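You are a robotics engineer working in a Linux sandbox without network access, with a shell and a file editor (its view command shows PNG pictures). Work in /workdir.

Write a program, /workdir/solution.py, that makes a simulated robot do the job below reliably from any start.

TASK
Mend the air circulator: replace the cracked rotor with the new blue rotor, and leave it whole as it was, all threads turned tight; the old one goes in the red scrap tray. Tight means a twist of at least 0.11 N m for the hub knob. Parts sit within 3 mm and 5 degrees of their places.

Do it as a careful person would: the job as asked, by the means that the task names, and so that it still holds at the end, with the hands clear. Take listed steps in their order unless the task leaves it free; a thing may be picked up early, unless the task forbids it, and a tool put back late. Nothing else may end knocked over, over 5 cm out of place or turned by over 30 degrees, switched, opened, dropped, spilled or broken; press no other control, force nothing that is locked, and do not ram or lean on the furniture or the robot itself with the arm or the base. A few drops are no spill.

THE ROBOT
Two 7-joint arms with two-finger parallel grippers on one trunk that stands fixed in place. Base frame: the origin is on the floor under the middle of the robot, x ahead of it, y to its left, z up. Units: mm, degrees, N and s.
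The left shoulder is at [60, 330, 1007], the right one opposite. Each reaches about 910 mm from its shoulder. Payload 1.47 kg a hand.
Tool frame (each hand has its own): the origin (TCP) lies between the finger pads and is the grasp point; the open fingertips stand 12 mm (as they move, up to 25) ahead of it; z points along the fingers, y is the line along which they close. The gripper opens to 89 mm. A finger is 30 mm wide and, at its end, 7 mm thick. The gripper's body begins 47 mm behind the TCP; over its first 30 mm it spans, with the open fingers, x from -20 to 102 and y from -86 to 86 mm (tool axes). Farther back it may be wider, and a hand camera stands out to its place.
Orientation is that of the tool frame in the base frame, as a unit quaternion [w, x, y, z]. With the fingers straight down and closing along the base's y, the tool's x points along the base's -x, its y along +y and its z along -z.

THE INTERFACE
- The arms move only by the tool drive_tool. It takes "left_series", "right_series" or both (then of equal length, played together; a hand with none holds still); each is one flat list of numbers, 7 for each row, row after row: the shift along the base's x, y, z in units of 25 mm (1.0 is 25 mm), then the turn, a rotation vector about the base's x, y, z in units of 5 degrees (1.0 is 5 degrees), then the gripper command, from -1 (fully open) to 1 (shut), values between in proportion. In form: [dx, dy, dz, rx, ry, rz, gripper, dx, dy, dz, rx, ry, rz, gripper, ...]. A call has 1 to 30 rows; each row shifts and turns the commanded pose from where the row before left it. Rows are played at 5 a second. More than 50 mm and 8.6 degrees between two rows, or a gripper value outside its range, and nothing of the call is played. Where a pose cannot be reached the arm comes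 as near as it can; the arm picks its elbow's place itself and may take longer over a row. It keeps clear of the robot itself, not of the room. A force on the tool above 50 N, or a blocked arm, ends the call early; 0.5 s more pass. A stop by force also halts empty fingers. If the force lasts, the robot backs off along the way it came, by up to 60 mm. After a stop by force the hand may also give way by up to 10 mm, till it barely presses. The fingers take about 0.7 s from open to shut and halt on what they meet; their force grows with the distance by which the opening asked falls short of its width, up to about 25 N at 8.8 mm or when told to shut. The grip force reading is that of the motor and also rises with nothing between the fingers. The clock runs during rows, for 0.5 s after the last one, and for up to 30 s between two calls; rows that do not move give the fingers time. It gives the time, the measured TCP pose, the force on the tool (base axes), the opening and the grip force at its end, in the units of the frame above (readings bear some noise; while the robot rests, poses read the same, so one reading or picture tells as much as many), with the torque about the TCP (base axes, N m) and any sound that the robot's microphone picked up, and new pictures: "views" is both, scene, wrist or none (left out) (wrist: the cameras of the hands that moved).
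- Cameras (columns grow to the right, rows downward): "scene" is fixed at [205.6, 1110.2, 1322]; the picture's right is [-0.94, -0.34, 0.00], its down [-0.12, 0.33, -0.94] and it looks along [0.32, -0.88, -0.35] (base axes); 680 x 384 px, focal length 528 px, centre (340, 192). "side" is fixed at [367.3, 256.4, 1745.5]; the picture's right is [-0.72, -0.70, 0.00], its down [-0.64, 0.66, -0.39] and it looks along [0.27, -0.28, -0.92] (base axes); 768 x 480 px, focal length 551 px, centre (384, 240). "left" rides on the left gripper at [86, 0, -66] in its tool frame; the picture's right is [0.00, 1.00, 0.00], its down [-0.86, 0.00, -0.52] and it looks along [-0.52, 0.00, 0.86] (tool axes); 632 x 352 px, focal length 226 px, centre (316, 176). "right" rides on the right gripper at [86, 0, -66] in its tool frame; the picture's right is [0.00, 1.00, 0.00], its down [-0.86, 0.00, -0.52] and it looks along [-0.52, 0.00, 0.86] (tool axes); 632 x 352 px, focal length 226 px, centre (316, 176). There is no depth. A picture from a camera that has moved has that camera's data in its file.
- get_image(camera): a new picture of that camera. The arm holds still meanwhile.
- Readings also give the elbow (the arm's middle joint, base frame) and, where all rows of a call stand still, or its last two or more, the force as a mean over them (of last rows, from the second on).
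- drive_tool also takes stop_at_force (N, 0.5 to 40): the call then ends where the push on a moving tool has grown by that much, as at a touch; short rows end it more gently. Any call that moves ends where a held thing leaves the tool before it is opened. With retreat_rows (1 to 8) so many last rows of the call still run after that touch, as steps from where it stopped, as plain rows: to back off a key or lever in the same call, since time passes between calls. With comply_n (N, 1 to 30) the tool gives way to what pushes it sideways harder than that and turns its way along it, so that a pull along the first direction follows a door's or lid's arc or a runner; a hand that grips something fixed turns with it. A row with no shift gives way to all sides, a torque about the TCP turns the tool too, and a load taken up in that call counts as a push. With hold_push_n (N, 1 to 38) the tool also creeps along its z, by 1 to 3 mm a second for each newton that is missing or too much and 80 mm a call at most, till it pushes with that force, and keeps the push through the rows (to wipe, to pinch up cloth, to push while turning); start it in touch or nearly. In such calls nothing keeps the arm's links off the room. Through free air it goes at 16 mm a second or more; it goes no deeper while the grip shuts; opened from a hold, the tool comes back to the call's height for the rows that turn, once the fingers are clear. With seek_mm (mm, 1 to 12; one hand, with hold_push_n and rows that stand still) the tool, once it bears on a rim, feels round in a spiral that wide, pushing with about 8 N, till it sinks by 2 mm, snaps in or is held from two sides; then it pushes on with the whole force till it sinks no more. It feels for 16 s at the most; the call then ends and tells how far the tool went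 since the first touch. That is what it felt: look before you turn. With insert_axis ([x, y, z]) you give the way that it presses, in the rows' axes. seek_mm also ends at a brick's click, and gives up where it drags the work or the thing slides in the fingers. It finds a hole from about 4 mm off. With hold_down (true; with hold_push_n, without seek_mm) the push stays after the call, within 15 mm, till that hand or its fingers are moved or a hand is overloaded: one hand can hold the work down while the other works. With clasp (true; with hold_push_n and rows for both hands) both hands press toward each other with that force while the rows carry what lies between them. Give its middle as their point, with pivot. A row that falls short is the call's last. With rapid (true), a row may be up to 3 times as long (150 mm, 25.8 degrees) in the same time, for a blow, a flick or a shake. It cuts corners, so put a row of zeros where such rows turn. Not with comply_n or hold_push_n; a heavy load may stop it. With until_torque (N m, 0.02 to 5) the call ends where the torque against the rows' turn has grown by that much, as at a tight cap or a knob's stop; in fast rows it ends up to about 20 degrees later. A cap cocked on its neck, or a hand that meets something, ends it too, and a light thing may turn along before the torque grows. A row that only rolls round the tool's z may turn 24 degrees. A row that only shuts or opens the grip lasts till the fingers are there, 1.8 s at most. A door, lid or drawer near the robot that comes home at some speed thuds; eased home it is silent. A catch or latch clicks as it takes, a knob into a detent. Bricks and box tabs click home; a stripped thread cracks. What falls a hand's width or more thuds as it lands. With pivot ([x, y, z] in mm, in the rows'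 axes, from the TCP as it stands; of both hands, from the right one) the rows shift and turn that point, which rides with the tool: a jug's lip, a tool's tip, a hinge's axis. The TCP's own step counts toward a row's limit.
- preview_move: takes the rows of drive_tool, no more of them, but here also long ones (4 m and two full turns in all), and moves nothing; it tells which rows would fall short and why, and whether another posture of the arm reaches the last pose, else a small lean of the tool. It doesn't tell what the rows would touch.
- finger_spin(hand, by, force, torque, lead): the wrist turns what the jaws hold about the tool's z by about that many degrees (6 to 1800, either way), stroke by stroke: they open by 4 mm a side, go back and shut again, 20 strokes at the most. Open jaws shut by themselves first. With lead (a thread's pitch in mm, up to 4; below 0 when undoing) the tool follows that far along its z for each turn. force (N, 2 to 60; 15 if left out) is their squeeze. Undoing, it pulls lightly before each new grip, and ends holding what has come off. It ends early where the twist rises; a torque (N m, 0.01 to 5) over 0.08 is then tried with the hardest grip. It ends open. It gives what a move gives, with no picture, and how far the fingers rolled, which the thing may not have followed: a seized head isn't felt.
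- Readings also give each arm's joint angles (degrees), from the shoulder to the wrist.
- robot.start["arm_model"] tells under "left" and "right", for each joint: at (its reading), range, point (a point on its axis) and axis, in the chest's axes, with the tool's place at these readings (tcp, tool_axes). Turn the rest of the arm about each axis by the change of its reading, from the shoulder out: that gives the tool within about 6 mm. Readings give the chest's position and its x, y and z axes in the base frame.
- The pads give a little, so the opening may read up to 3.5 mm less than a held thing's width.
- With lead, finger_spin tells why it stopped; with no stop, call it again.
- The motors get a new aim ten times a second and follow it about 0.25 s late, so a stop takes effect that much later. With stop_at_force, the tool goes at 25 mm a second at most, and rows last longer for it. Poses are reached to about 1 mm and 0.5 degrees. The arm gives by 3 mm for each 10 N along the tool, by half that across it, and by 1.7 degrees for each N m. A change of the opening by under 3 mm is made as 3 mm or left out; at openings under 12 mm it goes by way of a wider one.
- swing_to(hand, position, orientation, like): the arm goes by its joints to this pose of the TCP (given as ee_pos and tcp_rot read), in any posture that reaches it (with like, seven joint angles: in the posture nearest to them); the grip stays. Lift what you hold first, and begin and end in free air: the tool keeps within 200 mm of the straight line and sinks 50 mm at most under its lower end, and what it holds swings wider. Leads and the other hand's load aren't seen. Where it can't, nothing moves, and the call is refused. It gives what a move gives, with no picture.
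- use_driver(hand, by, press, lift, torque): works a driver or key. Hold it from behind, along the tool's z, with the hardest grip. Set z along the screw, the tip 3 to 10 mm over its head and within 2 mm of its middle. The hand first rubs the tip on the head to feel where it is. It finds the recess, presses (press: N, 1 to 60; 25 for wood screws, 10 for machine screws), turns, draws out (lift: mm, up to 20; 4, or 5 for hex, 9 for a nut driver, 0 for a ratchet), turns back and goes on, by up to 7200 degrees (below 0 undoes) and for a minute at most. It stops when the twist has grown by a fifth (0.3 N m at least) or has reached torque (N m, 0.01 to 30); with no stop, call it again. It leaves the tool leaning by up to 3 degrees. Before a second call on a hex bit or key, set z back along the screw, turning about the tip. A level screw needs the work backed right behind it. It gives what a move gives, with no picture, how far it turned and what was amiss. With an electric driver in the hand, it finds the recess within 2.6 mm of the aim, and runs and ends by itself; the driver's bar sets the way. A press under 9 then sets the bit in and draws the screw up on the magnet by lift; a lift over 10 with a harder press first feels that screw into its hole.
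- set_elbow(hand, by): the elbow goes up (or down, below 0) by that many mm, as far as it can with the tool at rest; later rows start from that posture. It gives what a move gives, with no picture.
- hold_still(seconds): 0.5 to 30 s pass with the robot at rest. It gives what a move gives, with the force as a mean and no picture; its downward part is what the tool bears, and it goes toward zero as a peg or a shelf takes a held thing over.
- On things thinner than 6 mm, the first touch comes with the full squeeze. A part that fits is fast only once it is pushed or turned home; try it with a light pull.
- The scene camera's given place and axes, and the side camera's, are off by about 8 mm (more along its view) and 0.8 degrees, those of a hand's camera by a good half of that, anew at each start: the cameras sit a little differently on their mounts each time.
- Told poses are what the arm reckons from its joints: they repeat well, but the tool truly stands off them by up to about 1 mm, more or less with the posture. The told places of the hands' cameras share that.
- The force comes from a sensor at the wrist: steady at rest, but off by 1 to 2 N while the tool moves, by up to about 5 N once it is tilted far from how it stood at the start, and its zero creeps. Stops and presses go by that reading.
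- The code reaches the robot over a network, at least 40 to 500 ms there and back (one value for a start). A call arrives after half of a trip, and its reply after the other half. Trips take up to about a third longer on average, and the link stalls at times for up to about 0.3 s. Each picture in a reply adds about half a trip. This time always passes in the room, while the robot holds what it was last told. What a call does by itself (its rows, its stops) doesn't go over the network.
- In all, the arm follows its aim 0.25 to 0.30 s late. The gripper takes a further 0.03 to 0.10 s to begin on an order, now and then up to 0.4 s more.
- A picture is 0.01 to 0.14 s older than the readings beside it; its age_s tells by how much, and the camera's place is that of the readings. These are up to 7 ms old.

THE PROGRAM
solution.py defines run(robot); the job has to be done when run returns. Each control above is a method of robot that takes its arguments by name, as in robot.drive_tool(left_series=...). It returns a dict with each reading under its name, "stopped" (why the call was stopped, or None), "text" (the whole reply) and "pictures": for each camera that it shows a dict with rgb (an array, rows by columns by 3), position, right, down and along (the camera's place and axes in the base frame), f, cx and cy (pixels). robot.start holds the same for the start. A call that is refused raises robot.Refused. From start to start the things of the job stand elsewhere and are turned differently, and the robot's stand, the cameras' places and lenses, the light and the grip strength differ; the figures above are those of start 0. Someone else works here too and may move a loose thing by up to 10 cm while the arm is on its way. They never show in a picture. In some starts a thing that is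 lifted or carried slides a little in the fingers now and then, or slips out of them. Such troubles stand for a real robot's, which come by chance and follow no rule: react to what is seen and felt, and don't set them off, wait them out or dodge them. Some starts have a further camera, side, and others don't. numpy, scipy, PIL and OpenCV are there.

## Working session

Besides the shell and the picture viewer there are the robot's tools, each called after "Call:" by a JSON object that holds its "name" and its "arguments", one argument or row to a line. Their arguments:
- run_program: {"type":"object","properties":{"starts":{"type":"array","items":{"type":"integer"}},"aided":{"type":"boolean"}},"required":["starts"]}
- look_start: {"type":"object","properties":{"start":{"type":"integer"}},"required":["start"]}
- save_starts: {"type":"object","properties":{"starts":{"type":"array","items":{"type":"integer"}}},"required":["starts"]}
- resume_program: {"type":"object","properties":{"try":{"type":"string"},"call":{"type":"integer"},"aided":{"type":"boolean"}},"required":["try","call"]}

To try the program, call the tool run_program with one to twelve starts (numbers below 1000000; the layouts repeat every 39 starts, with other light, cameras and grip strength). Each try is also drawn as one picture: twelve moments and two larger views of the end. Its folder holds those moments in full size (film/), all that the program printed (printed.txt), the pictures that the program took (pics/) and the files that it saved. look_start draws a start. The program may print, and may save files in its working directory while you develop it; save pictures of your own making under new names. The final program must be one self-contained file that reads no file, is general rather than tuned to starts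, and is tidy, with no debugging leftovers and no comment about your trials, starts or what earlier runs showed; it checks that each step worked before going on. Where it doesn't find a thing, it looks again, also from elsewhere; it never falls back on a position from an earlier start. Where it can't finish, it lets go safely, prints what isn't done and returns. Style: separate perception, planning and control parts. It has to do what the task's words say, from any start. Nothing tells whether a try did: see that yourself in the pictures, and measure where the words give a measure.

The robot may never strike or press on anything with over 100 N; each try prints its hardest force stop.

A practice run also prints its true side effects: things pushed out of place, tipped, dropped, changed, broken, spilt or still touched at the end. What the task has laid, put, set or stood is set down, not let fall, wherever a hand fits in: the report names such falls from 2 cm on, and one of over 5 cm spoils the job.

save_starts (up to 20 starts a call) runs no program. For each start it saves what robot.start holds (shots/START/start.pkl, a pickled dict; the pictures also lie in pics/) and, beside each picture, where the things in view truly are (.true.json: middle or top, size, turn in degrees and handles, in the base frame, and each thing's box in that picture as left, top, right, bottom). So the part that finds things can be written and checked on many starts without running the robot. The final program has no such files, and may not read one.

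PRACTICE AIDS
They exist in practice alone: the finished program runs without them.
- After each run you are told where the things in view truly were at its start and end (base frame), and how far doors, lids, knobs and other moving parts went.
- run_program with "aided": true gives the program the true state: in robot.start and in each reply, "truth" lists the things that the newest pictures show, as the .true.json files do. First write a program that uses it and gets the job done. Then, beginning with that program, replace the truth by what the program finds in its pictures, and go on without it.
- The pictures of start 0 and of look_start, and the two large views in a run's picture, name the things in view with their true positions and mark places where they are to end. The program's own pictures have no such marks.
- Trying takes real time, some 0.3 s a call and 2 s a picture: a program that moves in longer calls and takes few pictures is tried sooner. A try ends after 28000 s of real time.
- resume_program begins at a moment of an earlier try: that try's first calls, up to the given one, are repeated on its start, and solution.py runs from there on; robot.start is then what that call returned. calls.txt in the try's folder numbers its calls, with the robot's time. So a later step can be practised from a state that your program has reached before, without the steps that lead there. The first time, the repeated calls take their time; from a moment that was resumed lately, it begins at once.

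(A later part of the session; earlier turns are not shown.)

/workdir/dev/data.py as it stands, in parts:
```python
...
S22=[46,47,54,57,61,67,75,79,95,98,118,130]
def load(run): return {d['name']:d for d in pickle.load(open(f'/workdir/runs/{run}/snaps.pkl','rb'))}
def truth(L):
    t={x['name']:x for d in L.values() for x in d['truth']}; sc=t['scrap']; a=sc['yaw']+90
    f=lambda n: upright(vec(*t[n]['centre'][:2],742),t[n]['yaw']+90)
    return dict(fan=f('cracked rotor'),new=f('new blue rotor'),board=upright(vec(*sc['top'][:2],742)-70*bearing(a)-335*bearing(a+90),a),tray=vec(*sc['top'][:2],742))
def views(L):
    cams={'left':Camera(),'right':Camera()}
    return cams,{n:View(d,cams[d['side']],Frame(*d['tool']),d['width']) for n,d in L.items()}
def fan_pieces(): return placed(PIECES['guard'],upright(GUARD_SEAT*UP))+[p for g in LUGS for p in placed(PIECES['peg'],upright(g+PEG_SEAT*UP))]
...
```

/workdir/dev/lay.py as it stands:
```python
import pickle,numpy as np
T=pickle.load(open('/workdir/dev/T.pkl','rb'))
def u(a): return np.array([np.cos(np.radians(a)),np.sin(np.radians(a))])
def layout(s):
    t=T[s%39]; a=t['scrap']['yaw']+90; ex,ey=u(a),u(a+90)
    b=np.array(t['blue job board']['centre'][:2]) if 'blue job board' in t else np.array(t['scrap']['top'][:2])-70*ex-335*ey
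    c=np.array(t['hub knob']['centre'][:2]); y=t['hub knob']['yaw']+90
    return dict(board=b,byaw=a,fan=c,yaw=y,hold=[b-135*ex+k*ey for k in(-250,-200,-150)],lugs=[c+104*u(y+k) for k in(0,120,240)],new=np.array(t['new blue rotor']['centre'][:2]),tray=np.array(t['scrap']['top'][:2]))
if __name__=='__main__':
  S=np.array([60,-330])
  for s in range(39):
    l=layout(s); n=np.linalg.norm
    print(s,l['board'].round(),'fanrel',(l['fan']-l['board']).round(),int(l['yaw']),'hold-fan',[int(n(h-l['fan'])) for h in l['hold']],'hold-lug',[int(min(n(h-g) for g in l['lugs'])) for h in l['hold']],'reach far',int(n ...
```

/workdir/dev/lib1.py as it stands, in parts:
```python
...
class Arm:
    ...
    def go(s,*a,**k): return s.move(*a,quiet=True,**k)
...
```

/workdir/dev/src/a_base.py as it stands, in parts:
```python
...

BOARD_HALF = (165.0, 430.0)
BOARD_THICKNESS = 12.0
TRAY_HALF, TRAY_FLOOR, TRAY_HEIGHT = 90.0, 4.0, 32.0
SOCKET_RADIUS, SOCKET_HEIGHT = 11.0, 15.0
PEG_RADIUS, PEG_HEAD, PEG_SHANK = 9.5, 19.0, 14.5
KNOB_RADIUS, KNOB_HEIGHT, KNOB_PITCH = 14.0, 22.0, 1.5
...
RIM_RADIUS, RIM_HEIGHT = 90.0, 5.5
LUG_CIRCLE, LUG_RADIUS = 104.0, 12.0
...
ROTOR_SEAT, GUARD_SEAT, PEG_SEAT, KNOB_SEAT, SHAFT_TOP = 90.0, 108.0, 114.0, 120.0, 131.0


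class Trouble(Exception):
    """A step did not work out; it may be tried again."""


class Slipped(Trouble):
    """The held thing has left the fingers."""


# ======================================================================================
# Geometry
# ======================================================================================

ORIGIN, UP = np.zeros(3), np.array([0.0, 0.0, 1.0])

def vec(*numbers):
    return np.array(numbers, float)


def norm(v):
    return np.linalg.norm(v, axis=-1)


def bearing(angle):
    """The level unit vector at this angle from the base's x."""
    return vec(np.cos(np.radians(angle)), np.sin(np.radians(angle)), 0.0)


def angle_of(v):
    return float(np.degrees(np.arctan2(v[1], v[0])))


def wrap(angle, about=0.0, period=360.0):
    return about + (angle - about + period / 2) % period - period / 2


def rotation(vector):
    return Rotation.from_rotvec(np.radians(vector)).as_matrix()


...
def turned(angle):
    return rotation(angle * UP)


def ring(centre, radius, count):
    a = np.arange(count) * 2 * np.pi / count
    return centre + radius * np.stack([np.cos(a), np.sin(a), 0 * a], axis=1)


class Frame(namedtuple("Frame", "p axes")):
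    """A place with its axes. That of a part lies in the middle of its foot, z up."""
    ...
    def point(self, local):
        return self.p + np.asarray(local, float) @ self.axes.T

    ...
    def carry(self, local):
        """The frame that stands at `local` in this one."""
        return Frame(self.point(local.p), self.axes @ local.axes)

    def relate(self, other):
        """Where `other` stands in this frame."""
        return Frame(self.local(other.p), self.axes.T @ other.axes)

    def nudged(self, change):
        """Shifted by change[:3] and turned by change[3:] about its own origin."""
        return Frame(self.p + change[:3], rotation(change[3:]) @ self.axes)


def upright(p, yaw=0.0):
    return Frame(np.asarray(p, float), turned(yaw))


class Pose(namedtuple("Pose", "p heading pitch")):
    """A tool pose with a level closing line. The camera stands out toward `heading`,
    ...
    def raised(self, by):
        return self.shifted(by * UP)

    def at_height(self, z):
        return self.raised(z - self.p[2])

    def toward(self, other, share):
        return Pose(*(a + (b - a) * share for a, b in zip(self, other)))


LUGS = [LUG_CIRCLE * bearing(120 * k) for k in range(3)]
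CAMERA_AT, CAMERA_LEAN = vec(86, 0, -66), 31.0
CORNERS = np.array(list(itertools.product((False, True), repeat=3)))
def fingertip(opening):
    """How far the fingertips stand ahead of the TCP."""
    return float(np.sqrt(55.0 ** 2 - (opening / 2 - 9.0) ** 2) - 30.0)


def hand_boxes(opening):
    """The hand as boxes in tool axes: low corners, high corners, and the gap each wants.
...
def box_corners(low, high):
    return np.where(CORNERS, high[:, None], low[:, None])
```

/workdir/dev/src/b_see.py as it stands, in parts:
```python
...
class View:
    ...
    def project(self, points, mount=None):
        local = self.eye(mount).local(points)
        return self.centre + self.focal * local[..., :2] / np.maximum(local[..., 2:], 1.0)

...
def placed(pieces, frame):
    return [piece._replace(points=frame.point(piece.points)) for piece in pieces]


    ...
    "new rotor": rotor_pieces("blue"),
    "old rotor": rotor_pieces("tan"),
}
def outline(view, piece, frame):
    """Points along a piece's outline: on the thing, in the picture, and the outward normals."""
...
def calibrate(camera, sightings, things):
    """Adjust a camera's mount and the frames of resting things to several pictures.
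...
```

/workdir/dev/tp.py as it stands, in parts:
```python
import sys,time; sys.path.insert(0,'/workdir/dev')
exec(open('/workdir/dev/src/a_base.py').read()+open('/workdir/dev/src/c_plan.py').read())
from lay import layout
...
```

View /workdir/dev/m1.png

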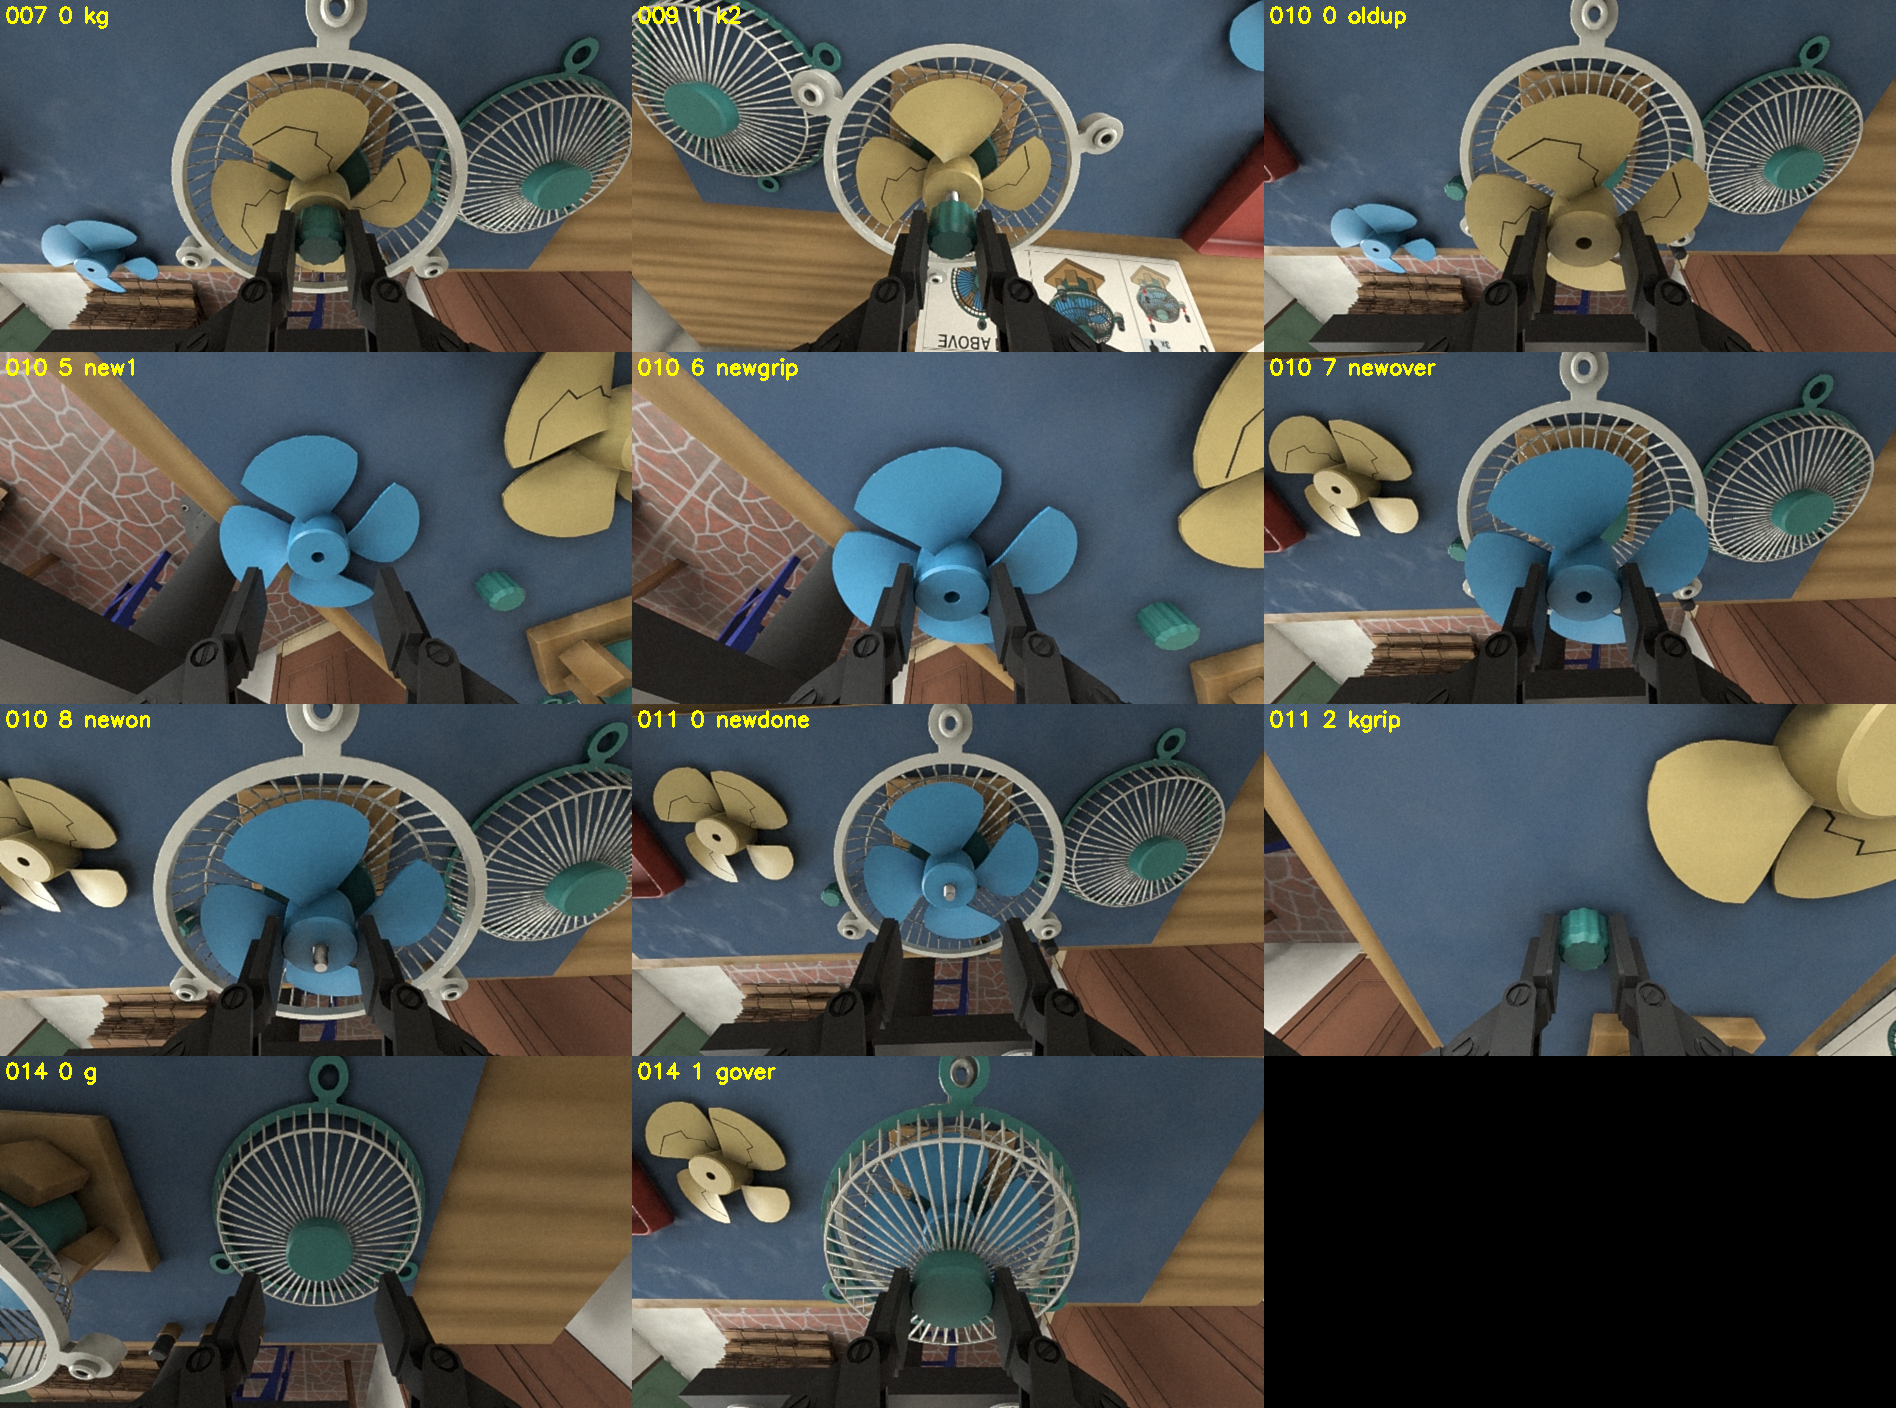

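```bash
cd /workdir/dev; cat > t10.py <<'E'
from data import *
BA=pickle.load(open('ba22.pkl','rb')); BL=pickle.load(open('ba22l.pkl','rb'))
SP=[p for k in(-1,0,1) for p in placed(PIECES['socket'],upright(vec(0,50*k,0)))]
R={}
for s in S22:
    L=load(f'022_start{s}'); T=truth(L); cams,V=views(L); m,fr,cr=BA[s]; cams['right'].cast=cr; cams['left'].cast=BL[s][2]
    for names in (('f0','f1','f2','f3','f4'),('f0','f2','f4','k0'),('f0','f1','f3','k0'),('f0','f1','f2','f3','f4','k0'),('s1','f0','f2','f4')):
        cams['right'].mount=np.zeros(6); t0=time.time()
        f,sh=calibrate(cams['right'],[(V[n],i) for n in names if n in V for i in(0,1)],[(fan_pieces(),Frame(*fr[0]).nudged(vec(3,-3,4,0,0,1))),(SP,Frame(*fr[1]).nudged(vec(-3,3,4,0,0,0)))])
        e=lambda mm:(lambda v:v.project(v.tool.point(vec(0,0,40)),mm))(V['f0'])
        R.setdefault(names,[]).append(np.r_[f[0].p-fr[0][0],f[1].p-fr[1][0],(e(cams['right'].mount)-e(m))*.6,time.time()-t0,min(sh[::2]),max(sh[1::2])])
    for names in (('n0','n1','n2','n3'),('n1','n2','n3'),('l1','n0','n2')):
        cams['left'].mount=np.zeros(6); t0=time.time(); fr1=Frame(*BL[s][1])
        f,sh=calibrate(cams['left'],[(V[n],0) for n in names if n in V],[(PIECES['new rotor'],fr1.nudged(vec(3,-3,0,0,0,1)))])
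        e=lambda mm:(lambda v:v.project(v.tool.point(vec(0,0,40)),mm))(V['n0'])
        R.setdefault(names,[]).append(np.r_[f[0].p-fr1.p,0,0,0,(e(cams['left'].mount)-e(BL[s][0]))*.6,time.time()-t0,min(sh),max(sh)])
for k,v in R.items(): print(k); print('   mean',np.mean(v,0)); print('   max ',abs(np.array(v)).max(0))
E
python t10.py
```

```text
Traceback (most recent call last):
  File "/workdir/dev/t10.py", line 16, in <module>
    R.setdefault(names,[]).append(np.r_[f[0].p-fr1.p,0,0,0,(e(cams['left'].mount)-e(BL[s][0]))*.6,time.time()-t0,min(sh),max(sh)])
                                                            ~^^^^^^^^^^^^^^^^^^^^
  File "/workdir/dev/t10.py", line 15, in <lambda>
    e=lambda mm:(lambda v:v.project(v.tool.point(vec(0,0,40)),mm))(V['n0'])
                                                                   ~^^^^^^
KeyError: 'n0'
```

```bash
cd /workdir/dev; sed -i "s/(V\['n0'\])/(V['l1'])/; s/(V\['f0'\])/(V['s1'])/" t10.py; python t10.py
```

```text
('f0', 'f1', 'f2', 'f3', 'f4')
   mean [ 0.02 -0.02 -0.3  -0.02  0.01 -0.3  -0.05 -0.01  0.85  0.53  0.8 ]
   max  [0.18 0.12 1.51 0.54 0.45 1.51 0.1  0.48 1.15 0.6  0.97]
('f0', 'f2', 'f4', 'k0')
   mean [-0.    0.01  0.11 -0.09  0.05  0.11 -0.11 -0.13  0.57  0.53  0.92]
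   max  [0.27 0.23 1.75 0.35 0.76 1.75 0.28 0.77 0.69 0.6  0.99]
('f0', 'f1', 'f3', 'k0')
   mean [-0.   -0.01 -0.02 -0.06  0.12 -0.02 -0.11 -0.06  0.55  0.54  0.92]
   max  [0.23 0.21 0.92 0.21 0.23 0.92 0.23 0.53 0.66 0.63 0.97]
('f0', 'f1', 'f2', 'f3', 'f4', 'k0')
   mean [ 0.02 -0.01 -0.04 -0.05  0.08 -0.04 -0.09 -0.11  0.98  0.52  0.91]
   max  [0.13 0.12 1.04 0.27 0.26 1.04 0.16 0.55 1.18 0.61 0.97]
('s1', 'f0', 'f2', 'f4')
   mean [ 0.02 -0.04 -0.05 -0.03  0.05 -0.05 -0.03 -0.04  0.58  0.43  0.9 ]
   max  [0.21 0.17 0.73 0.77 0.6  0.73 0.25 0.4  0.71 0.58 1.  ]
('n0', 'n1', 'n2', 'n3')
   mean [-0.01  0.06  0.72  0.    0.    0.    0.12 -0.42  0.32  0.8   0.85]
   max  [0.15 0.2  1.38 0.   0.   0.   0.3  0.75 0.41 0.82 0.88]
('n1', 'n2', 'n3')
   mean [-0.01  0.06  1.3   0.    0.    0.    0.1  -0.81  0.21  0.8   0.83]
   max  [0.15 0.2  8.7  0.   0.   0.   0.3  5.04 0.31 0.82 0.86]
('l1', 'n0', 'n2')
   mean [ 0.13  0.23  1.07  0.    0.    0.   -0.03 -0.77  0.18  0.79  0.86]
   max  [1.44 1.24 8.02 0.   0.   0.   1.56 3.42 0.23 0.81 0.96]
```

```bash
cd /workdir/dev; python - <<'E'
p='src/a_base.py'; s=open(p).read()
a=s.index("BOARD_HALF = "); b=s.index("class Trouble")
s=s[:a]+'''BOARD_HALF = (165.0, 430.0)
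TRAY_HALF, TRAY_FLOOR, TRAY_HEIGHT = 90.0, 4.0, 32.0
SOCKET_RADIUS, SOCKET_HEIGHT, SOCKET_SPACING = 11.0, 15.0, 50.0
PEG_RADIUS, PEG_HEAD, PEG_SHANK, SHANK_RADIUS = 9.3, 18.0, 14.5, 2.6
KNOB_RADIUS, KNOB_HEIGHT, THREAD_PITCH, THREAD_LENGTH = 13.8, 22.0, 1.5, 8.0
HUB_RADIUS, HUB_HEIGHT, BORE_RADIUS, ROTOR_RADIUS = 21.0, 30.0, 4.1, 72.0
RIM_RADIUS, RIM_HEIGHT = 90.0, 5.5
LUG_CIRCLE, LUG_RADIUS = 104.0, 12.0
BOSS_RADIUS, BOSS_FOOT, GUARD_HEIGHT = 22.9, 40.8, 55.8
ROTOR_SEAT, GUARD_SEAT, PEG_SEAT, KNOB_SEAT, SHAFT_TOP = 90.0, 108.0, 113.5, 120.0, 131.0

# How a part is held: its width between the pads, the opening to come with, and how high
# over its foot the fingertips go. `period` is the turn after which it looks the same.
Part = namedtuple("Part", "radius height width opening tips period")
PARTS = {"guard": Part(LUG_CIRCLE + LUG_RADIUS, GUARD_HEIGHT, 46.0, 62.0, 46.0, 120),
         "rotor": Part(ROTOR_RADIUS, HUB_HEIGHT, 41.5, 58.0, 21.0, 90),
         "knob": Part(KNOB_RADIUS, KNOB_HEIGHT, 27.3, 44.0, 5.0, None),
         "peg": Part(PEG_RADIUS, PEG_HEAD, 18.9, 31.0, 4.5, None)}
PEGS = ("first peg", "second peg", "third peg")


def kind_of(name):
    return name.split()[-1]


'''+s[b:]
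a=s.index("    def nudged("); b=s.index("def upright")
s=s[:a]+'''    def nudged(self, change, about=None):
        """Shifted by change[:3] and turned by change[3:], along and about the axes of the
        frame `about`, or else the base's axes at its own origin."""
        about = about or Frame(self.p, np.eye(3))
        return about.carry(Frame(change[:3], rotation(change[3:]))).carry(about.relate(self))


'''+s[b:]
open(p,'w').write(s)
E
cat > src/c_plan.py <<'E'


# ======================================================================================
# Planning: reach
# ======================================================================================

SHOULDERS = {"left": vec(60, 330, 1007), "right": vec(60, -330, 1007)}
UPPER_ARM, FOREARM, FOREARM_BEND, WRIST_BACK, WRIST_ASIDE = 297.7, 351.2, 12.7, 247.0, 76.0
Posture = namedtuple("Posture", "stretch bend roll")


def posture(side, pose):
    """With the elbow up: the span from shoulder to wrist, and the wrist's bend and roll."""
    x, y, z = pose.axes.T
    to_hub = pose.p - WRIST_BACK * z - SHOULDERS[side]
    forearm = to_hub / norm(to_hub)
    for _ in range(5):
        aside = forearm - (forearm @ z) * z
        aside /= norm(aside) + 1e-9
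        span = to_hub - WRIST_ASIDE * aside
        stretch = norm(span)
        along = span / stretch
        over = UP - along[2] * along
        cosine = (FOREARM ** 2 + stretch ** 2 - UPPER_ARM ** 2) / (2 * FOREARM * stretch)
        dip = np.arccos(np.clip(cosine, -1, 1)) + np.radians(FOREARM_BEND)
        forearm = np.cos(dip) * along - np.sin(dip) * over / (norm(over) + 1e-9)
    bend = np.degrees(np.arccos(np.clip(forearm @ z, -1, 1)))
    if aside[:2] @ to_hub[:2] < 0 and bend < 90:
        bend = -bend
    return Posture(stretch, bend, angle_of([aside @ x, -aside @ y]))


def strain(side, pose):
    """0 for an easy pose, growing toward the arm's limits, infinite beyond them."""
    stretch, bend, roll = posture(side, pose)
    shares = vec((stretch - 590) / 54, (300 - stretch) / 110, (45 - bend) / 30,
                 (bend - 115) / 35, (abs(roll) - 125) / 45)
    return np.inf if shares.max() > 1 else float((np.maximum(shares, 0) ** 2).sum())


def outward(side, point):
    return angle_of(point - SHOULDERS[side])


def unwound(side, pose):
    """The same pose, with its heading counted the way the wrist can turn to it."""
    ahead = outward(side, pose.p - WRIST_BACK * pose.axes[:, 2])
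    return pose._replace(heading=wrap(pose.heading, ahead - posture(side, pose).roll))


# ======================================================================================
# Planning: where things are, and room for the hand
# ======================================================================================

def shell(centre, profile, spacing=5.0):
    """Points on a round thing, from the (radius, height) pairs of its outline."""
    return np.vstack([ring(centre + z * UP, r, max(6, int(2 * np.pi * r / spacing)))
                      for r, z in profile])


def box_shell(half, heights, spacing=8.0):
    edge = np.arange(-half, half, spacing)
    side = np.array([(x, -half, z) for x in edge for z in heights])
    return np.vstack([side @ turned(90 * k).T for k in range(4)])


def lug_shells(heights):
    return [shell(lug, [(LUG_RADIUS, z) for z in heights] + [(6, heights[-1])], 3.0)
            for lug in LUGS]


SHELLS = {
    "motor": np.vstack([box_shell(62, [12], 4.0), shell(ORIGIN, [(4, SHAFT_TOP)]),
                        shell(ORIGIN, [(52, 25), (52, 45), (40, 60), (58, 76), (75, 81), (80, 91)], 8.0),
                        shell(ORIGIN, [(RIM_RADIUS, 101), (RIM_RADIUS, GUARD_SEAT)])]
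                       + lug_shells([96, GUARD_SEAT])),
    "guard": np.vstack([shell(ORIGIN, [(RIM_RADIUS, RIM_HEIGHT), (84, 14), (82, 22), (80, 29),
                                       (70, 33), (55, 37), (40, 41), (BOSS_RADIUS, GUARD_HEIGHT),
                                       (10, GUARD_HEIGHT)])] + lug_shells([RIM_HEIGHT])),
    "rotor": shell(ORIGIN, [(ROTOR_RADIUS, 4), (ROTOR_RADIUS, 18), (55, 18), (38, 18),
                            (HUB_RADIUS, HUB_HEIGHT), (8, HUB_HEIGHT)], 7.0),
    "knob": shell(ORIGIN, [(KNOB_RADIUS, 0), (KNOB_RADIUS, 11), (KNOB_RADIUS, KNOB_HEIGHT),
                           (5, KNOB_HEIGHT)]),
    "peg": shell(ORIGIN, [(SHANK_RADIUS, -PEG_SHANK), (PEG_RADIUS, 0), (PEG_RADIUS, 9),
                          (PEG_RADIUS, PEG_HEAD)], 4.0),
    "socket": shell(ORIGIN, [(SOCKET_RADIUS, 7), (SOCKET_RADIUS, SOCKET_HEIGHT)], 3.0),
    "tray": box_shell(TRAY_HALF, [16, TRAY_HEIGHT]),
}

# Where the parts sit on the circulator. The first lug is the one along its x.
SEATS = {"rotor": upright(ROTOR_SEAT * UP), "knob": upright(KNOB_SEAT * UP),
         "guard": upright(GUARD_SEAT * UP)}
LUG_SEATS = [upright(lug + PEG_SEAT * UP, angle_of(lug)) for lug in LUGS]


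class Bench:
    """Where everything is: parts fitted to the circulator, and things on the board."""

    def __init__(self, board, fan):
        self.board, self.fan = board, fan
        self.fitted = {"old rotor": SEATS["rotor"], "knob": SEATS["knob"], "guard": SEATS["guard"],
                       **dict(zip(PEGS, LUG_SEATS))}
        self.loose = {}

    def frames(self):
        return {"motor": self.fan, **self.loose,
                **{name: self.fan.carry(seat) for name, seat in self.fitted.items()}}

    def remove(self, name):
        self.fitted.pop(name, None)
        self.loose.pop(name, None)

    def room(self, without=None, reserved=()):
        things = [(name, frame) for name, frame in self.frames().items() if name != without]
        return Room(self.board, things + list(reserved))

    def empty(self, seats):
        """Those of these seats that have no peg in them."""
        pegs = [frame.p for name, frame in self.frames().items() if name in PEGS]
        return [seat for seat in seats if all(norm(seat.p - peg) > 8 for peg in pegs)]

    def lugs(self):
        return [self.fan.carry(seat) for seat in LUG_SEATS]

    def sockets(self):
        return [upright(frame.p + SOCKET_HEIGHT * UP) for name, frame in self.loose.items()
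                if kind_of(name) == "socket"]


class Room:
    """What the hand has to keep clear of: things, the board, and the leaflet behind it."""

    def __init__(self, board, things):
        self.board = board
        self.points = np.vstack([frame.point(SHELLS[kind_of(name)]) for name, frame in things])
        self.top = self.points[:, 2].max()

    def gap(self, pose, opening):
        """The least gap round the hand beyond what it wants; below 0 it does not fit."""
        low, high, wanted = hand_boxes(opening)
        axes = pose.axes
        corners = pose.p + box_corners(low, high) @ axes.T
        x, _, z = np.moveaxis(self.board.local(corners), -1, 0)
        leaflet = (BOARD_HALF[0] + 25 - x) * 0.9 + z * 0.42
        gap = (np.minimum(z, leaflet).min(axis=1) - wanted).min()
        local = (self.points - pose.p) @ axes
        local = local[((local > low.min(0) - 30) & (local < high.max(0) + 30)).all(axis=1)]
        if len(local):
            outside = np.maximum(np.maximum(low[:, None] - local, local - high[:, None]), 0)
            gap = min(gap, (norm(outside).min(axis=1) - wanted).min())
        return min(gap, 25.0)

    def gap_round(self, foot, radius, height=np.inf):
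        """The least gap round an upright cylinder."""
        offset = self.points - foot
        aside = np.maximum(norm(offset[:, :2]) - radius, 0)
        over = np.maximum(np.maximum(-offset[:, 2], offset[:, 2] - height), 0)
        return np.hypot(aside, over).min()

    def cruising_height(self, depth=0.0):
        """How high the TCP passes over everything with a load that hangs this deep."""
        return self.top + 18 + max(depth, 32.0)


# ======================================================================================
# Planning: grips, and the ways to and from them
# ======================================================================================

class Way(namedtuple("Way", "cost grip free aside high")):
    """The poses that lead out from a grip: straight up till free, aside, and on high."""

    def shifted(self, by):
        return Way(self.cost, *(pose.shifted(by) for pose in self[1:]))


NO_WAY = Way(np.inf, None, None, None, None)
PITCHES = (0, 8, 15)
PEG_PITCHES = (0, -10, 10, -17, 15, 20, -24, -30, -36, -42)
LYING_PITCH = 60.0


def cheapest(ways):
    return min(ways, key=lambda way: way.cost, default=NO_WAY)


def bounds(name, frame):
    """The foot, radius and height of an upright cylinder round a part."""
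    points = frame.point(SHELLS[kind_of(name)])
    middle = frame.point(PARTS[kind_of(name)].height / 2 * UP)
    low = min(points[:, 2].min(), frame.p[2])
    return vec(*middle[:2], low), norm((points - middle)[:, :2]).max(), points[:, 2].max() - low


def way_out(side, room, name, frame, grip, rise, limit=np.inf):
    """The best way out for a hand that holds, at `grip`, a part that is at `frame`."""
    grip, opening = unwound(side, grip), PARTS[kind_of(name)].opening
    effort = strain(side, grip)
    if effort >= limit:
        return NO_WAY
    free = grip.raised(rise)
    snug = min(room.gap(grip, opening), room.gap(free, opening))
    if snug < 0:
        return NO_WAY
    foot, radius, height = bounds(name, frame)
    best = NO_WAY._replace(cost=limit)
    for back, up in ((0, 30), (25, 45), (45, 35), (65, 25)):
        aside = free.shifted(up * UP - back * np.sign(grip.pitch or -1) * bearing(grip.heading))
        high = aside.at_height(max(room.cruising_height(grip.p[2] - foot[2]), aside.p[2]))
        cost = max(effort, strain(side, aside), strain(side, high)) + back / 100
        cost += max(0, 1 - snug / 2) ** 2
        if cost >= best.cost:
            continue
        path = [free.toward(aside, share) for share in (0.5, 1)]
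        path += [aside.toward(high, share) for share in np.linspace(0, 1, 7)[1:-1]]
        gap = min(min(room.gap(pose, opening),
                      room.gap_round(foot + pose.p - grip.p, radius, height) - 5) for pose in path)
        cost += max(0, 1 - gap / 8) ** 2
        if gap >= 0 and cost < best.cost:
            best = Way(cost, grip, free, aside, high)
    return best if best.grip else NO_WAY


def best_way(side, room, name, places, rise):
    """The best way among (frame of the part, grip) pairs; an easy wrist counts a little."""
    best = NO_WAY
    for frame, grip in sorted(places, key=lambda place: abs(posture(side, place[1]).roll)):
        extra = abs(posture(side, grip).roll) / 900
        way = way_out(side, room, name, frame, grip, rise, best.cost - extra)
        best = cheapest([best, way._replace(cost=way.cost + extra)])
    return best


def rise_from(room, name, frame):
    """How far a part must go straight up till it is free, and the fingers are over it."""
    part = PARTS[kind_of(name)]
    if kind_of(name) == "peg":
        return PEG_SHANK + 6
    beside = room.points[norm((room.points - frame.p)[:, :2]) < part.radius + 5, 2]
    return max(part.height - part.tips + 7, beside.max(initial=0) - frame.p[2] + 8)


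def grip_on(name, frame, heading, pitch):
    """The pose that holds a part that stands upright."""
    part, pose = PARTS[kind_of(name)], Pose(frame.p, heading, pitch)
    tips = (part.tips + 0.1 * abs(pitch)) * UP
    if kind_of(name) == "peg":
        tips = tips + 7 * np.sin(np.radians(pitch)) * bearing(heading)
    return pose.shifted(tips - fingertip(part.width) * pose.axes[:, 2])


def headings_at(room, name, frame):
    """The headings that suit a grip on a part, or on a peg in its seat."""
    if name == "guard":   # the camera between two lugs, so that it sees both
        return frame.yaw + vec(60, 180, 300)
    if kind_of(name) == "peg" and frame.p[2] > room.board.p[2] + ROTOR_SEAT:   # along the lug
        return frame.yaw + vec(0, -6, 6, 180, 174, 186)
    return np.arange(0.0, 360, 15)


def way_to_grip(side, room, name, frame, pitch):
    """The best way to grip an upright part with this pitch."""
    places = [(frame, grip_on(name, frame, heading, pitch))
              for heading in headings_at(room, name, frame)]
    return best_way(side, room, name, places, rise_from(room, name, frame))


def holding(held, frame):
    """The pose in which a part that sits in the hand at `held` stands upright at `frame`."""
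    axis = held.axes[:, 2]
    pose = Pose(ORIGIN, 0.0, angle_of([-axis[2], axis[0]]))
    pose = pose._replace(heading=frame.yaw - pose.frame.carry(held).yaw)
    return pose._replace(p=frame.p - pose.axes @ held.p)


def way_to_put(side, room, name, held, frame, period):
    """The best way to put a held part at `frame`, turned by any multiple of `period`;
    without a period, by any angle."""
    if period:
        yaws = frame.yaw + np.arange(0, 360, period)
    else:
        yaws = headings_at(room, name, frame) - holding(held, upright(frame.p)).heading
    places = [(upright(frame.p, yaw), holding(held, upright(frame.p, yaw))) for yaw in yaws]
    return best_way(side, room, name, places, rise_from(room, name, frame))


# ======================================================================================
# Planning: who carries a part, and where it waits
# ======================================================================================

Carry = namedtuple("Carry", "cost side pitch")


def plan_carry(room, name, source, target, sides):
    """The arm and pitch with which a part goes best from one place to another."""
    best = Carry(np.inf, None, None)
    for side, pitch in itertools.product(sides, PEG_PITCHES if name in PEGS else PITCHES):
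        cost = abs(pitch) / 60
        for frame in (target, source):
            if cost < best.cost:
                cost += way_to_grip(side, room, name, frame, pitch).cost
        if cost < best.cost:
            best = Carry(cost, side, pitch)
    return best


def free_spots(room, radius, footing, near):
    """Spots on the board with this much room, the nearest and roomiest first. `footing`
    is how far they must be from the board's edge."""
    half = np.subtract(BOARD_HALF, footing)
    spots = [room.board.point((x, y, 0)) for x in np.linspace(-half[0], half[0], 11)
             for y in np.linspace(-half[1], half[1], 41)]
    gaps = [room.gap_round(spot, radius) for spot in spots]
    costs = [(norm(spot - near) / 400 + max(0, 1 - gap / 45) ** 2, spot)
             for spot, gap in zip(spots, gaps) if gap > 10]
    return sorted(costs, key=lambda pair: pair[0])


def plan_spot(room, name, near, yaw, sides):
    """A free spot for a part to stand, within easy reach of all these arms; or None."""
    radius = PARTS[kind_of(name)].radius
    footing = {"guard": RIM_RADIUS + 4, "rotor": 50.0}.get(kind_of(name), 55.0)

    def reach(side, spot):
        return min(pitch / 30 + strain(side, grip_on(name, upright(spot + 80 * UP),
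                                                     outward(side, spot), pitch)) for pitch in PITCHES)

    spots = [(cost + sum(reach(side, spot) for side in sides), spot)
             for cost, spot in free_spots(room, radius, footing, near)]
    for cost, spot in sorted(spots, key=lambda pair: pair[0])[:25]:
        frame = upright(spot, yaw)
        if cost < np.inf and all(any(way_to_grip(side, room, name, frame, pitch).cost < 1.2
                                     for pitch in PITCHES) for side in sides):
            return frame
    return None


# ======================================================================================
# Planning: where to look from
# ======================================================================================

PARKING = {"left": Pose(vec(380, 480, 1110), 0, 25), "right": Pose(vec(380, -450, 1110), 0, 25)}


def view_pose(side, room, target, distance, turn, pitch):
    """A pose whose camera sees `target` from about this far, above the fingers in the
    picture. `turn` is the heading, counted from the way out from the shoulder."""
    ahead = outward(side, target)
    best, least = None, np.inf
    for back, nearer, less in itertools.product((0, 30, 60, 100), (0, 35, 70, 105, -40, -80),
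                                                (1, 0.85, 0.7)):
        cost = back / 100 + abs(nearer) / 120 + (1 - less) * 2
        if cost >= least:
            continue
        pose = Pose(target, ahead + turn * less, pitch)
        sight = Pose(target, pose.heading, pitch - CAMERA_LEAN + 6).axes[:, 2]
        pose = pose.shifted(-(distance + back) * sight - pose.axes @ CAMERA_AT
                            - nearer * bearing(ahead))
        cost += strain(side, pose)
        above = pose.at_height(max(pose.p[2], room.cruising_height()))
        if cost < least and strain(side, above) < np.inf and all(
                room.gap(pose.toward(above, share), OPEN) > 15 for share in (0, 0.33, 0.67)):
            best, least = unwound(side, pose), cost
    return best
E
sed -i 's/^CAMERA_AT, CAMERA_LEAN = vec(86, 0, -66), 31.0/OPEN, CAMERA_AT, CAMERA_LEAN = 89.0, vec(86, 0, -66), 31.0/' src/a_base.py
cat > tp2.py <<'E'
from data import *
from lay import layout
def bench(s):
    l=layout(s); z=742.; B=Bench(upright(vec(*l['board'],z),l['byaw']),upright(vec(*l['fan'],z),l['yaw']))
    B.loose={'new rotor':upright(vec(*l['new'],z)),'tray':upright(vec(*l['tray'],z),l['byaw']),**{f'{i} socket':upright(vec(*h,z)) for i,h in enumerate(l['hold'])}}
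    return B
if __name__=='__main__':
  for s in eval(sys.argv[1]):
    B=bench(s); t0=time.time(); loc=lambda f:None if f is None else B.board.local(f.p)[:2].round().astype(int).tolist(); c=lambda k:f'{k.cost:.1f}{(k.side or "-")[0]}{k.pitch}'
    for n,k in zip(PEGS,B.sockets()): B.remove(n); B.loose[n]=k
    tray=B.loose['tray'].carry(upright(4*UP)); seat=B.frames()['old rotor']; g0=B.frames()['guard']
    room=B.room('guard'); B2=bench(s); B2.fitted={}
    direct=plan_carry(B2.room(),'old rotor',seat,tray,['left'])
    h=plan_spot(room,'old rotor',B.fan.p,0,['left','right'])
    g=plan_spot(B.room('guard',[('rotor',h)] if h else []),'guard',B.fan.p,B.fan.yaw,['right']); g2=plan_spot(room,'guard',B.fan.p,B.fan.yaw,['right'])
    out=f'{s} direct {c(direct)} hand {loc(h)} guard {loc(g)} {loc(g2)}'
    g=g or g2
    if g:
        out+=' '+c(plan_carry(room,'guard',g0,g,['right'])); B.remove('guard'); B.loose['guard']=g; k=plan_spot(B.room('knob',[('rotor',h)] if h else []),'knob',B.fan.p,0,['right']); out+=f' knob {loc(k)}'
        B.fitted={}; out+=' new '+c(plan_carry(B.room('new rotor'),'new rotor',B.loose['new rotor'],seat,['right','left']))
    print(out,round(time.time()-t0,1))
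E
python tp2.py "range(39)"
```

```text
0 direct inf-None hand [-115, 19] guard [71, -336] [71, -336] 0.3r8 knob [-66, -244] new 0.0r0 0.8
1 direct inf-None hand [-115, 0] guard None [71, 34] 0.6r15 knob [88, -281] new 0.0r0 1.0
2 direct 0.9l15 hand None guard [14, -336] [14, -336] 0.2r8 knob [-110, 56] new 0.4r15 1.0
3 direct 1.5l15 hand [-115, 323] guard [14, -319] [14, -319] 0.3r8 knob [66, -169] new 0.1r8 2.0
4 direct 0.4l15 hand [69, 95] guard [57, -336] [57, -336] 0.1r0 knob [66, -188] new 0.1r0 1.0
5 direct 1.5l15 hand [46, 114] guard [28, -302] [28, -302] 0.2r8 knob [-110, 75] new 0.2r8 1.0
6 direct 0.1l0 hand [92, 95] guard [71, -336] [71, -336] 0.1r0 knob [-66, 38] new 0.0r0 0.6
7 direct 0.2l0 hand [115, 0] guard None [71, 84] 0.0r0 knob [-88, -19] new 0.1r0 0.8
8 direct 0.6l15 hand None guard [14, -319] [14, -319] 0.4r15 knob [-66, -188] new 0.5r15 1.1
9 direct 0.4l15 hand [46, 95] guard [43, -302] [43, -302] 0.1r0 knob [88, -150] new 0.0r0 0.8
10 direct inf-None hand [-46, 38] guard None [-14, 67] 0.3r8 knob [44, -319] new 0.2r8 0.9
11 direct 0.2l8 hand [23, 133] guard [57, -252] [57, -252] 0.1r0 knob [-110, 131] new 0.2r8 1.4
12 direct 0.1l0 hand [69, 76] guard [43, -319] [43, -319] 0.0r0 knob [-110, 56] new 0.0r0 0.9
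13 direct inf-None hand [-69, 0] guard None [0, 34] 0.3r8 knob [88, -281] new 0.2r8 0.8
14 direct 0.2l8 hand [0, 133] guard [28, -319] [28, -319] 0.1r0 knob [110, -169] new 0.2r8 1.1
15 direct inf-None hand [-115, 0] guard None [57, 0] 1.3r15 knob [-22, -338] new 0.4r15 1.1
16 direct 0.1l0 hand [69, 95] guard [71, -336] [71, -336] 0.1r0 knob [110, -188] new 0.2r8 1.6
17 direct 0.8l15 hand None guard [14, -319] [14, -319] 0.2r8 knob [-88, -225] new 0.4r15 2.5
18 direct 0.1l0 hand [23, 95] guard [71, -336] [71, -336] 0.1r0 knob [88, -188] new 0.0r0 1.2
19 direct 0.1l0 hand [69, 95] guard [43, -252] [43, -252] 0.1r0 knob [66, -112] new 0.1l0 1.3
20 direct 0.3l8 hand [69, 19] guard None None 0.5
21 direct inf-None hand [23, 133] guard [28, -302] [28, -302] 0.4r8 knob [-110, 56] new 0.2r8 1.2
22 direct inf-None hand [-92, 76] guard [71, -336] [71, -336] 0.4r15 knob [-66, -244] new 0.3r15 1.1
23 direct 0.1l0 hand [115, 57] guard [14, -336] [14, -336] 0.1r0 knob [-110, 38] new 0.0r0 1.2
24 direct 0.2l8 hand [-115, 76] guard [43, -336] [43, -336] 0.0r0 knob [-88, -281] new 0.4l8 1.4
25 direct 0.2l8 hand [23, 95] guard [28, -319] [28, -319] 0.1r0 knob [110, -150] new 0.0r0 0.9
26 direct 0.7l15 hand [69, 57] guard [28, -336] [28, -336] 0.1r0 knob [88, -206] new 0.0r0 1.0
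27 direct 0.4l15 hand [46, 57] guard [57, -286] [57, -286] 0.3r8 knob [-66, -225] new 0.0r0 1.0
28 direct 0.5l15 hand [46, 57] guard [28, -336] [28, -336] 0.1r0 knob [88, -206] new 0.1r0 1.1
29 direct inf-None hand [46, 76] guard [28, -336] [28, -336] 0.2r8 knob [-110, 19] new 0.1r8 1.1
30 direct inf-None hand [-115, 57] guard [57, -336] [57, -336] 0.2r8 knob [-66, -244] new 0.1r0 0.8
31 direct inf-None hand None guard [14, -336] [14, -336] 0.2r8 knob [-110, 56] new 0.4r15 1.3
32 direct 1.0l15 hand [-115, 323] guard [28, -286] [28, -286] 0.4r8 knob [-88, -225] new 0.1r8 1.3
33 direct inf-None hand [-115, 57] guard [0, -336] [0, -336] 0.3r8 knob [-88, -225] new 0.2r8 1.1
34 direct 0.4l15 hand [46, 57] guard [71, -336] [71, -336] 0.1r0 knob [88, -188] new 0.0r0 1.1
35 direct 0.6l15 hand [-115, 57] guard [28, -319] [28, -319] 0.2r0 knob [-66, -206] new 0.2r8 1.5
36 direct 1.2l15 hand [-23, 19] guard None [43, 17] 0.4r15 knob [22, -338] new 0.1r0 0.9
37 direct 0.4l15 hand [-46, 95] guard [71, -336] [71, -336] 0.1r0 knob [110, -188] new 0.3r8 1.0
38 direct inf-None hand [-115, 342] guard [14, -319] [14, -319] 0.3r8 knob [-66, -188] new 0.1r8 2.0
```

```bash
cd /workdir/dev; python - <<'E'
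import pickle
s=pickle.load(open('/workdir/shots/0/start.pkl','rb'))
print([j['range'] for j in s['arm_model']['right']['joints']] if 'joints' in s['arm_model']['right'] else s['arm_model']['right'])
E
grep -h "TEXT" ../runs/01[1-6]_start0/printed.txt | cut -c1-330 | sort | uniq -c | sort -rn | head -24; grep -n "hold_push\|seek" ../runs/014_start0/calls.txt | cut -c1-260 | tail -8
```

```text
{'at': [71.43, -48.63, -38.87, 125.72, -28.23, 95.1, -139.45], 'range': [[-175.0, 175.0], [-116.0, 118.0], [-175.0, 175.0], [-3.0, 181.0], [-175.0, 175.0], [-95.0, 178.0], [-175.0, 175.0]], 'point': [[60.0, -330.0, 0.0], [60.0, -330.0, 0.0], [-10.0, -538.4, 193.6], [29.8, -523.3, 224.3], [307.9, -332.8, 322.7], [307.9, -332.8, 322.7], [365.5, -283.3, 225.6]], 'axis': [[0.0, 0.0, 1.0], [-0.9479, 0.3185, 0.0], [-0.239, -0.7114, 0.6609], [-0.6059, 0.6411, 0.471], [0.7556, 0.6491, 0.0885], [-0.6516, 0.7586, -0.0003], [-0.0001, -0.0004, -1.0]], 'slides': [False, False, False, False, False, False, False], 'tcp': [365.5, -283.3, 75.8], 'tool_axes': [[-1.0, -0.0019, 0.0001], [-0.0019, 1.0, -0.0004], [-0.0001, -0.0004, -1.0]]}
      7     TEXT ['stopped in row 6 (right hand): touch']
      3     TEXT ['stopped in row 7 (right hand): touch']
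      3     TEXT ['stopped in row 5 (right hand): touch']
      2     TEXT ['heard: snap']
      1     TEXT ['the right tool went since the first touch: [1.3, -0.2, -6.9]', 'stopped in row 11 (right hand): it sank and bears again, or is held from two sides; the commanded pose is now the measured one']
      1     TEXT ['the right tool went since the first touch: [0.9, -0.4, -7.1]', 'stopped in row 11 (right hand): it sank and bears again, or is held from two sides; the commanded pose is now the measured one']
      1     TEXT ['the right tool went since the first touch: [-1.3, 0.2, -9.1]', 'stopped in row 11 (right hand): it sank and bears again, or is held from two sides; the commanded pose is now the measured one']
      1     TEXT ['fingers rolled: 900.0', 'strokes: 6']
      1     TEXT ['fingers rolled: 84.0', 'strokes: 3', 'stopped: the twist at the wrist rose to the torque asked for']
      1     TEXT ['fingers rolled: 1150.0', 'strokes: 7']
```

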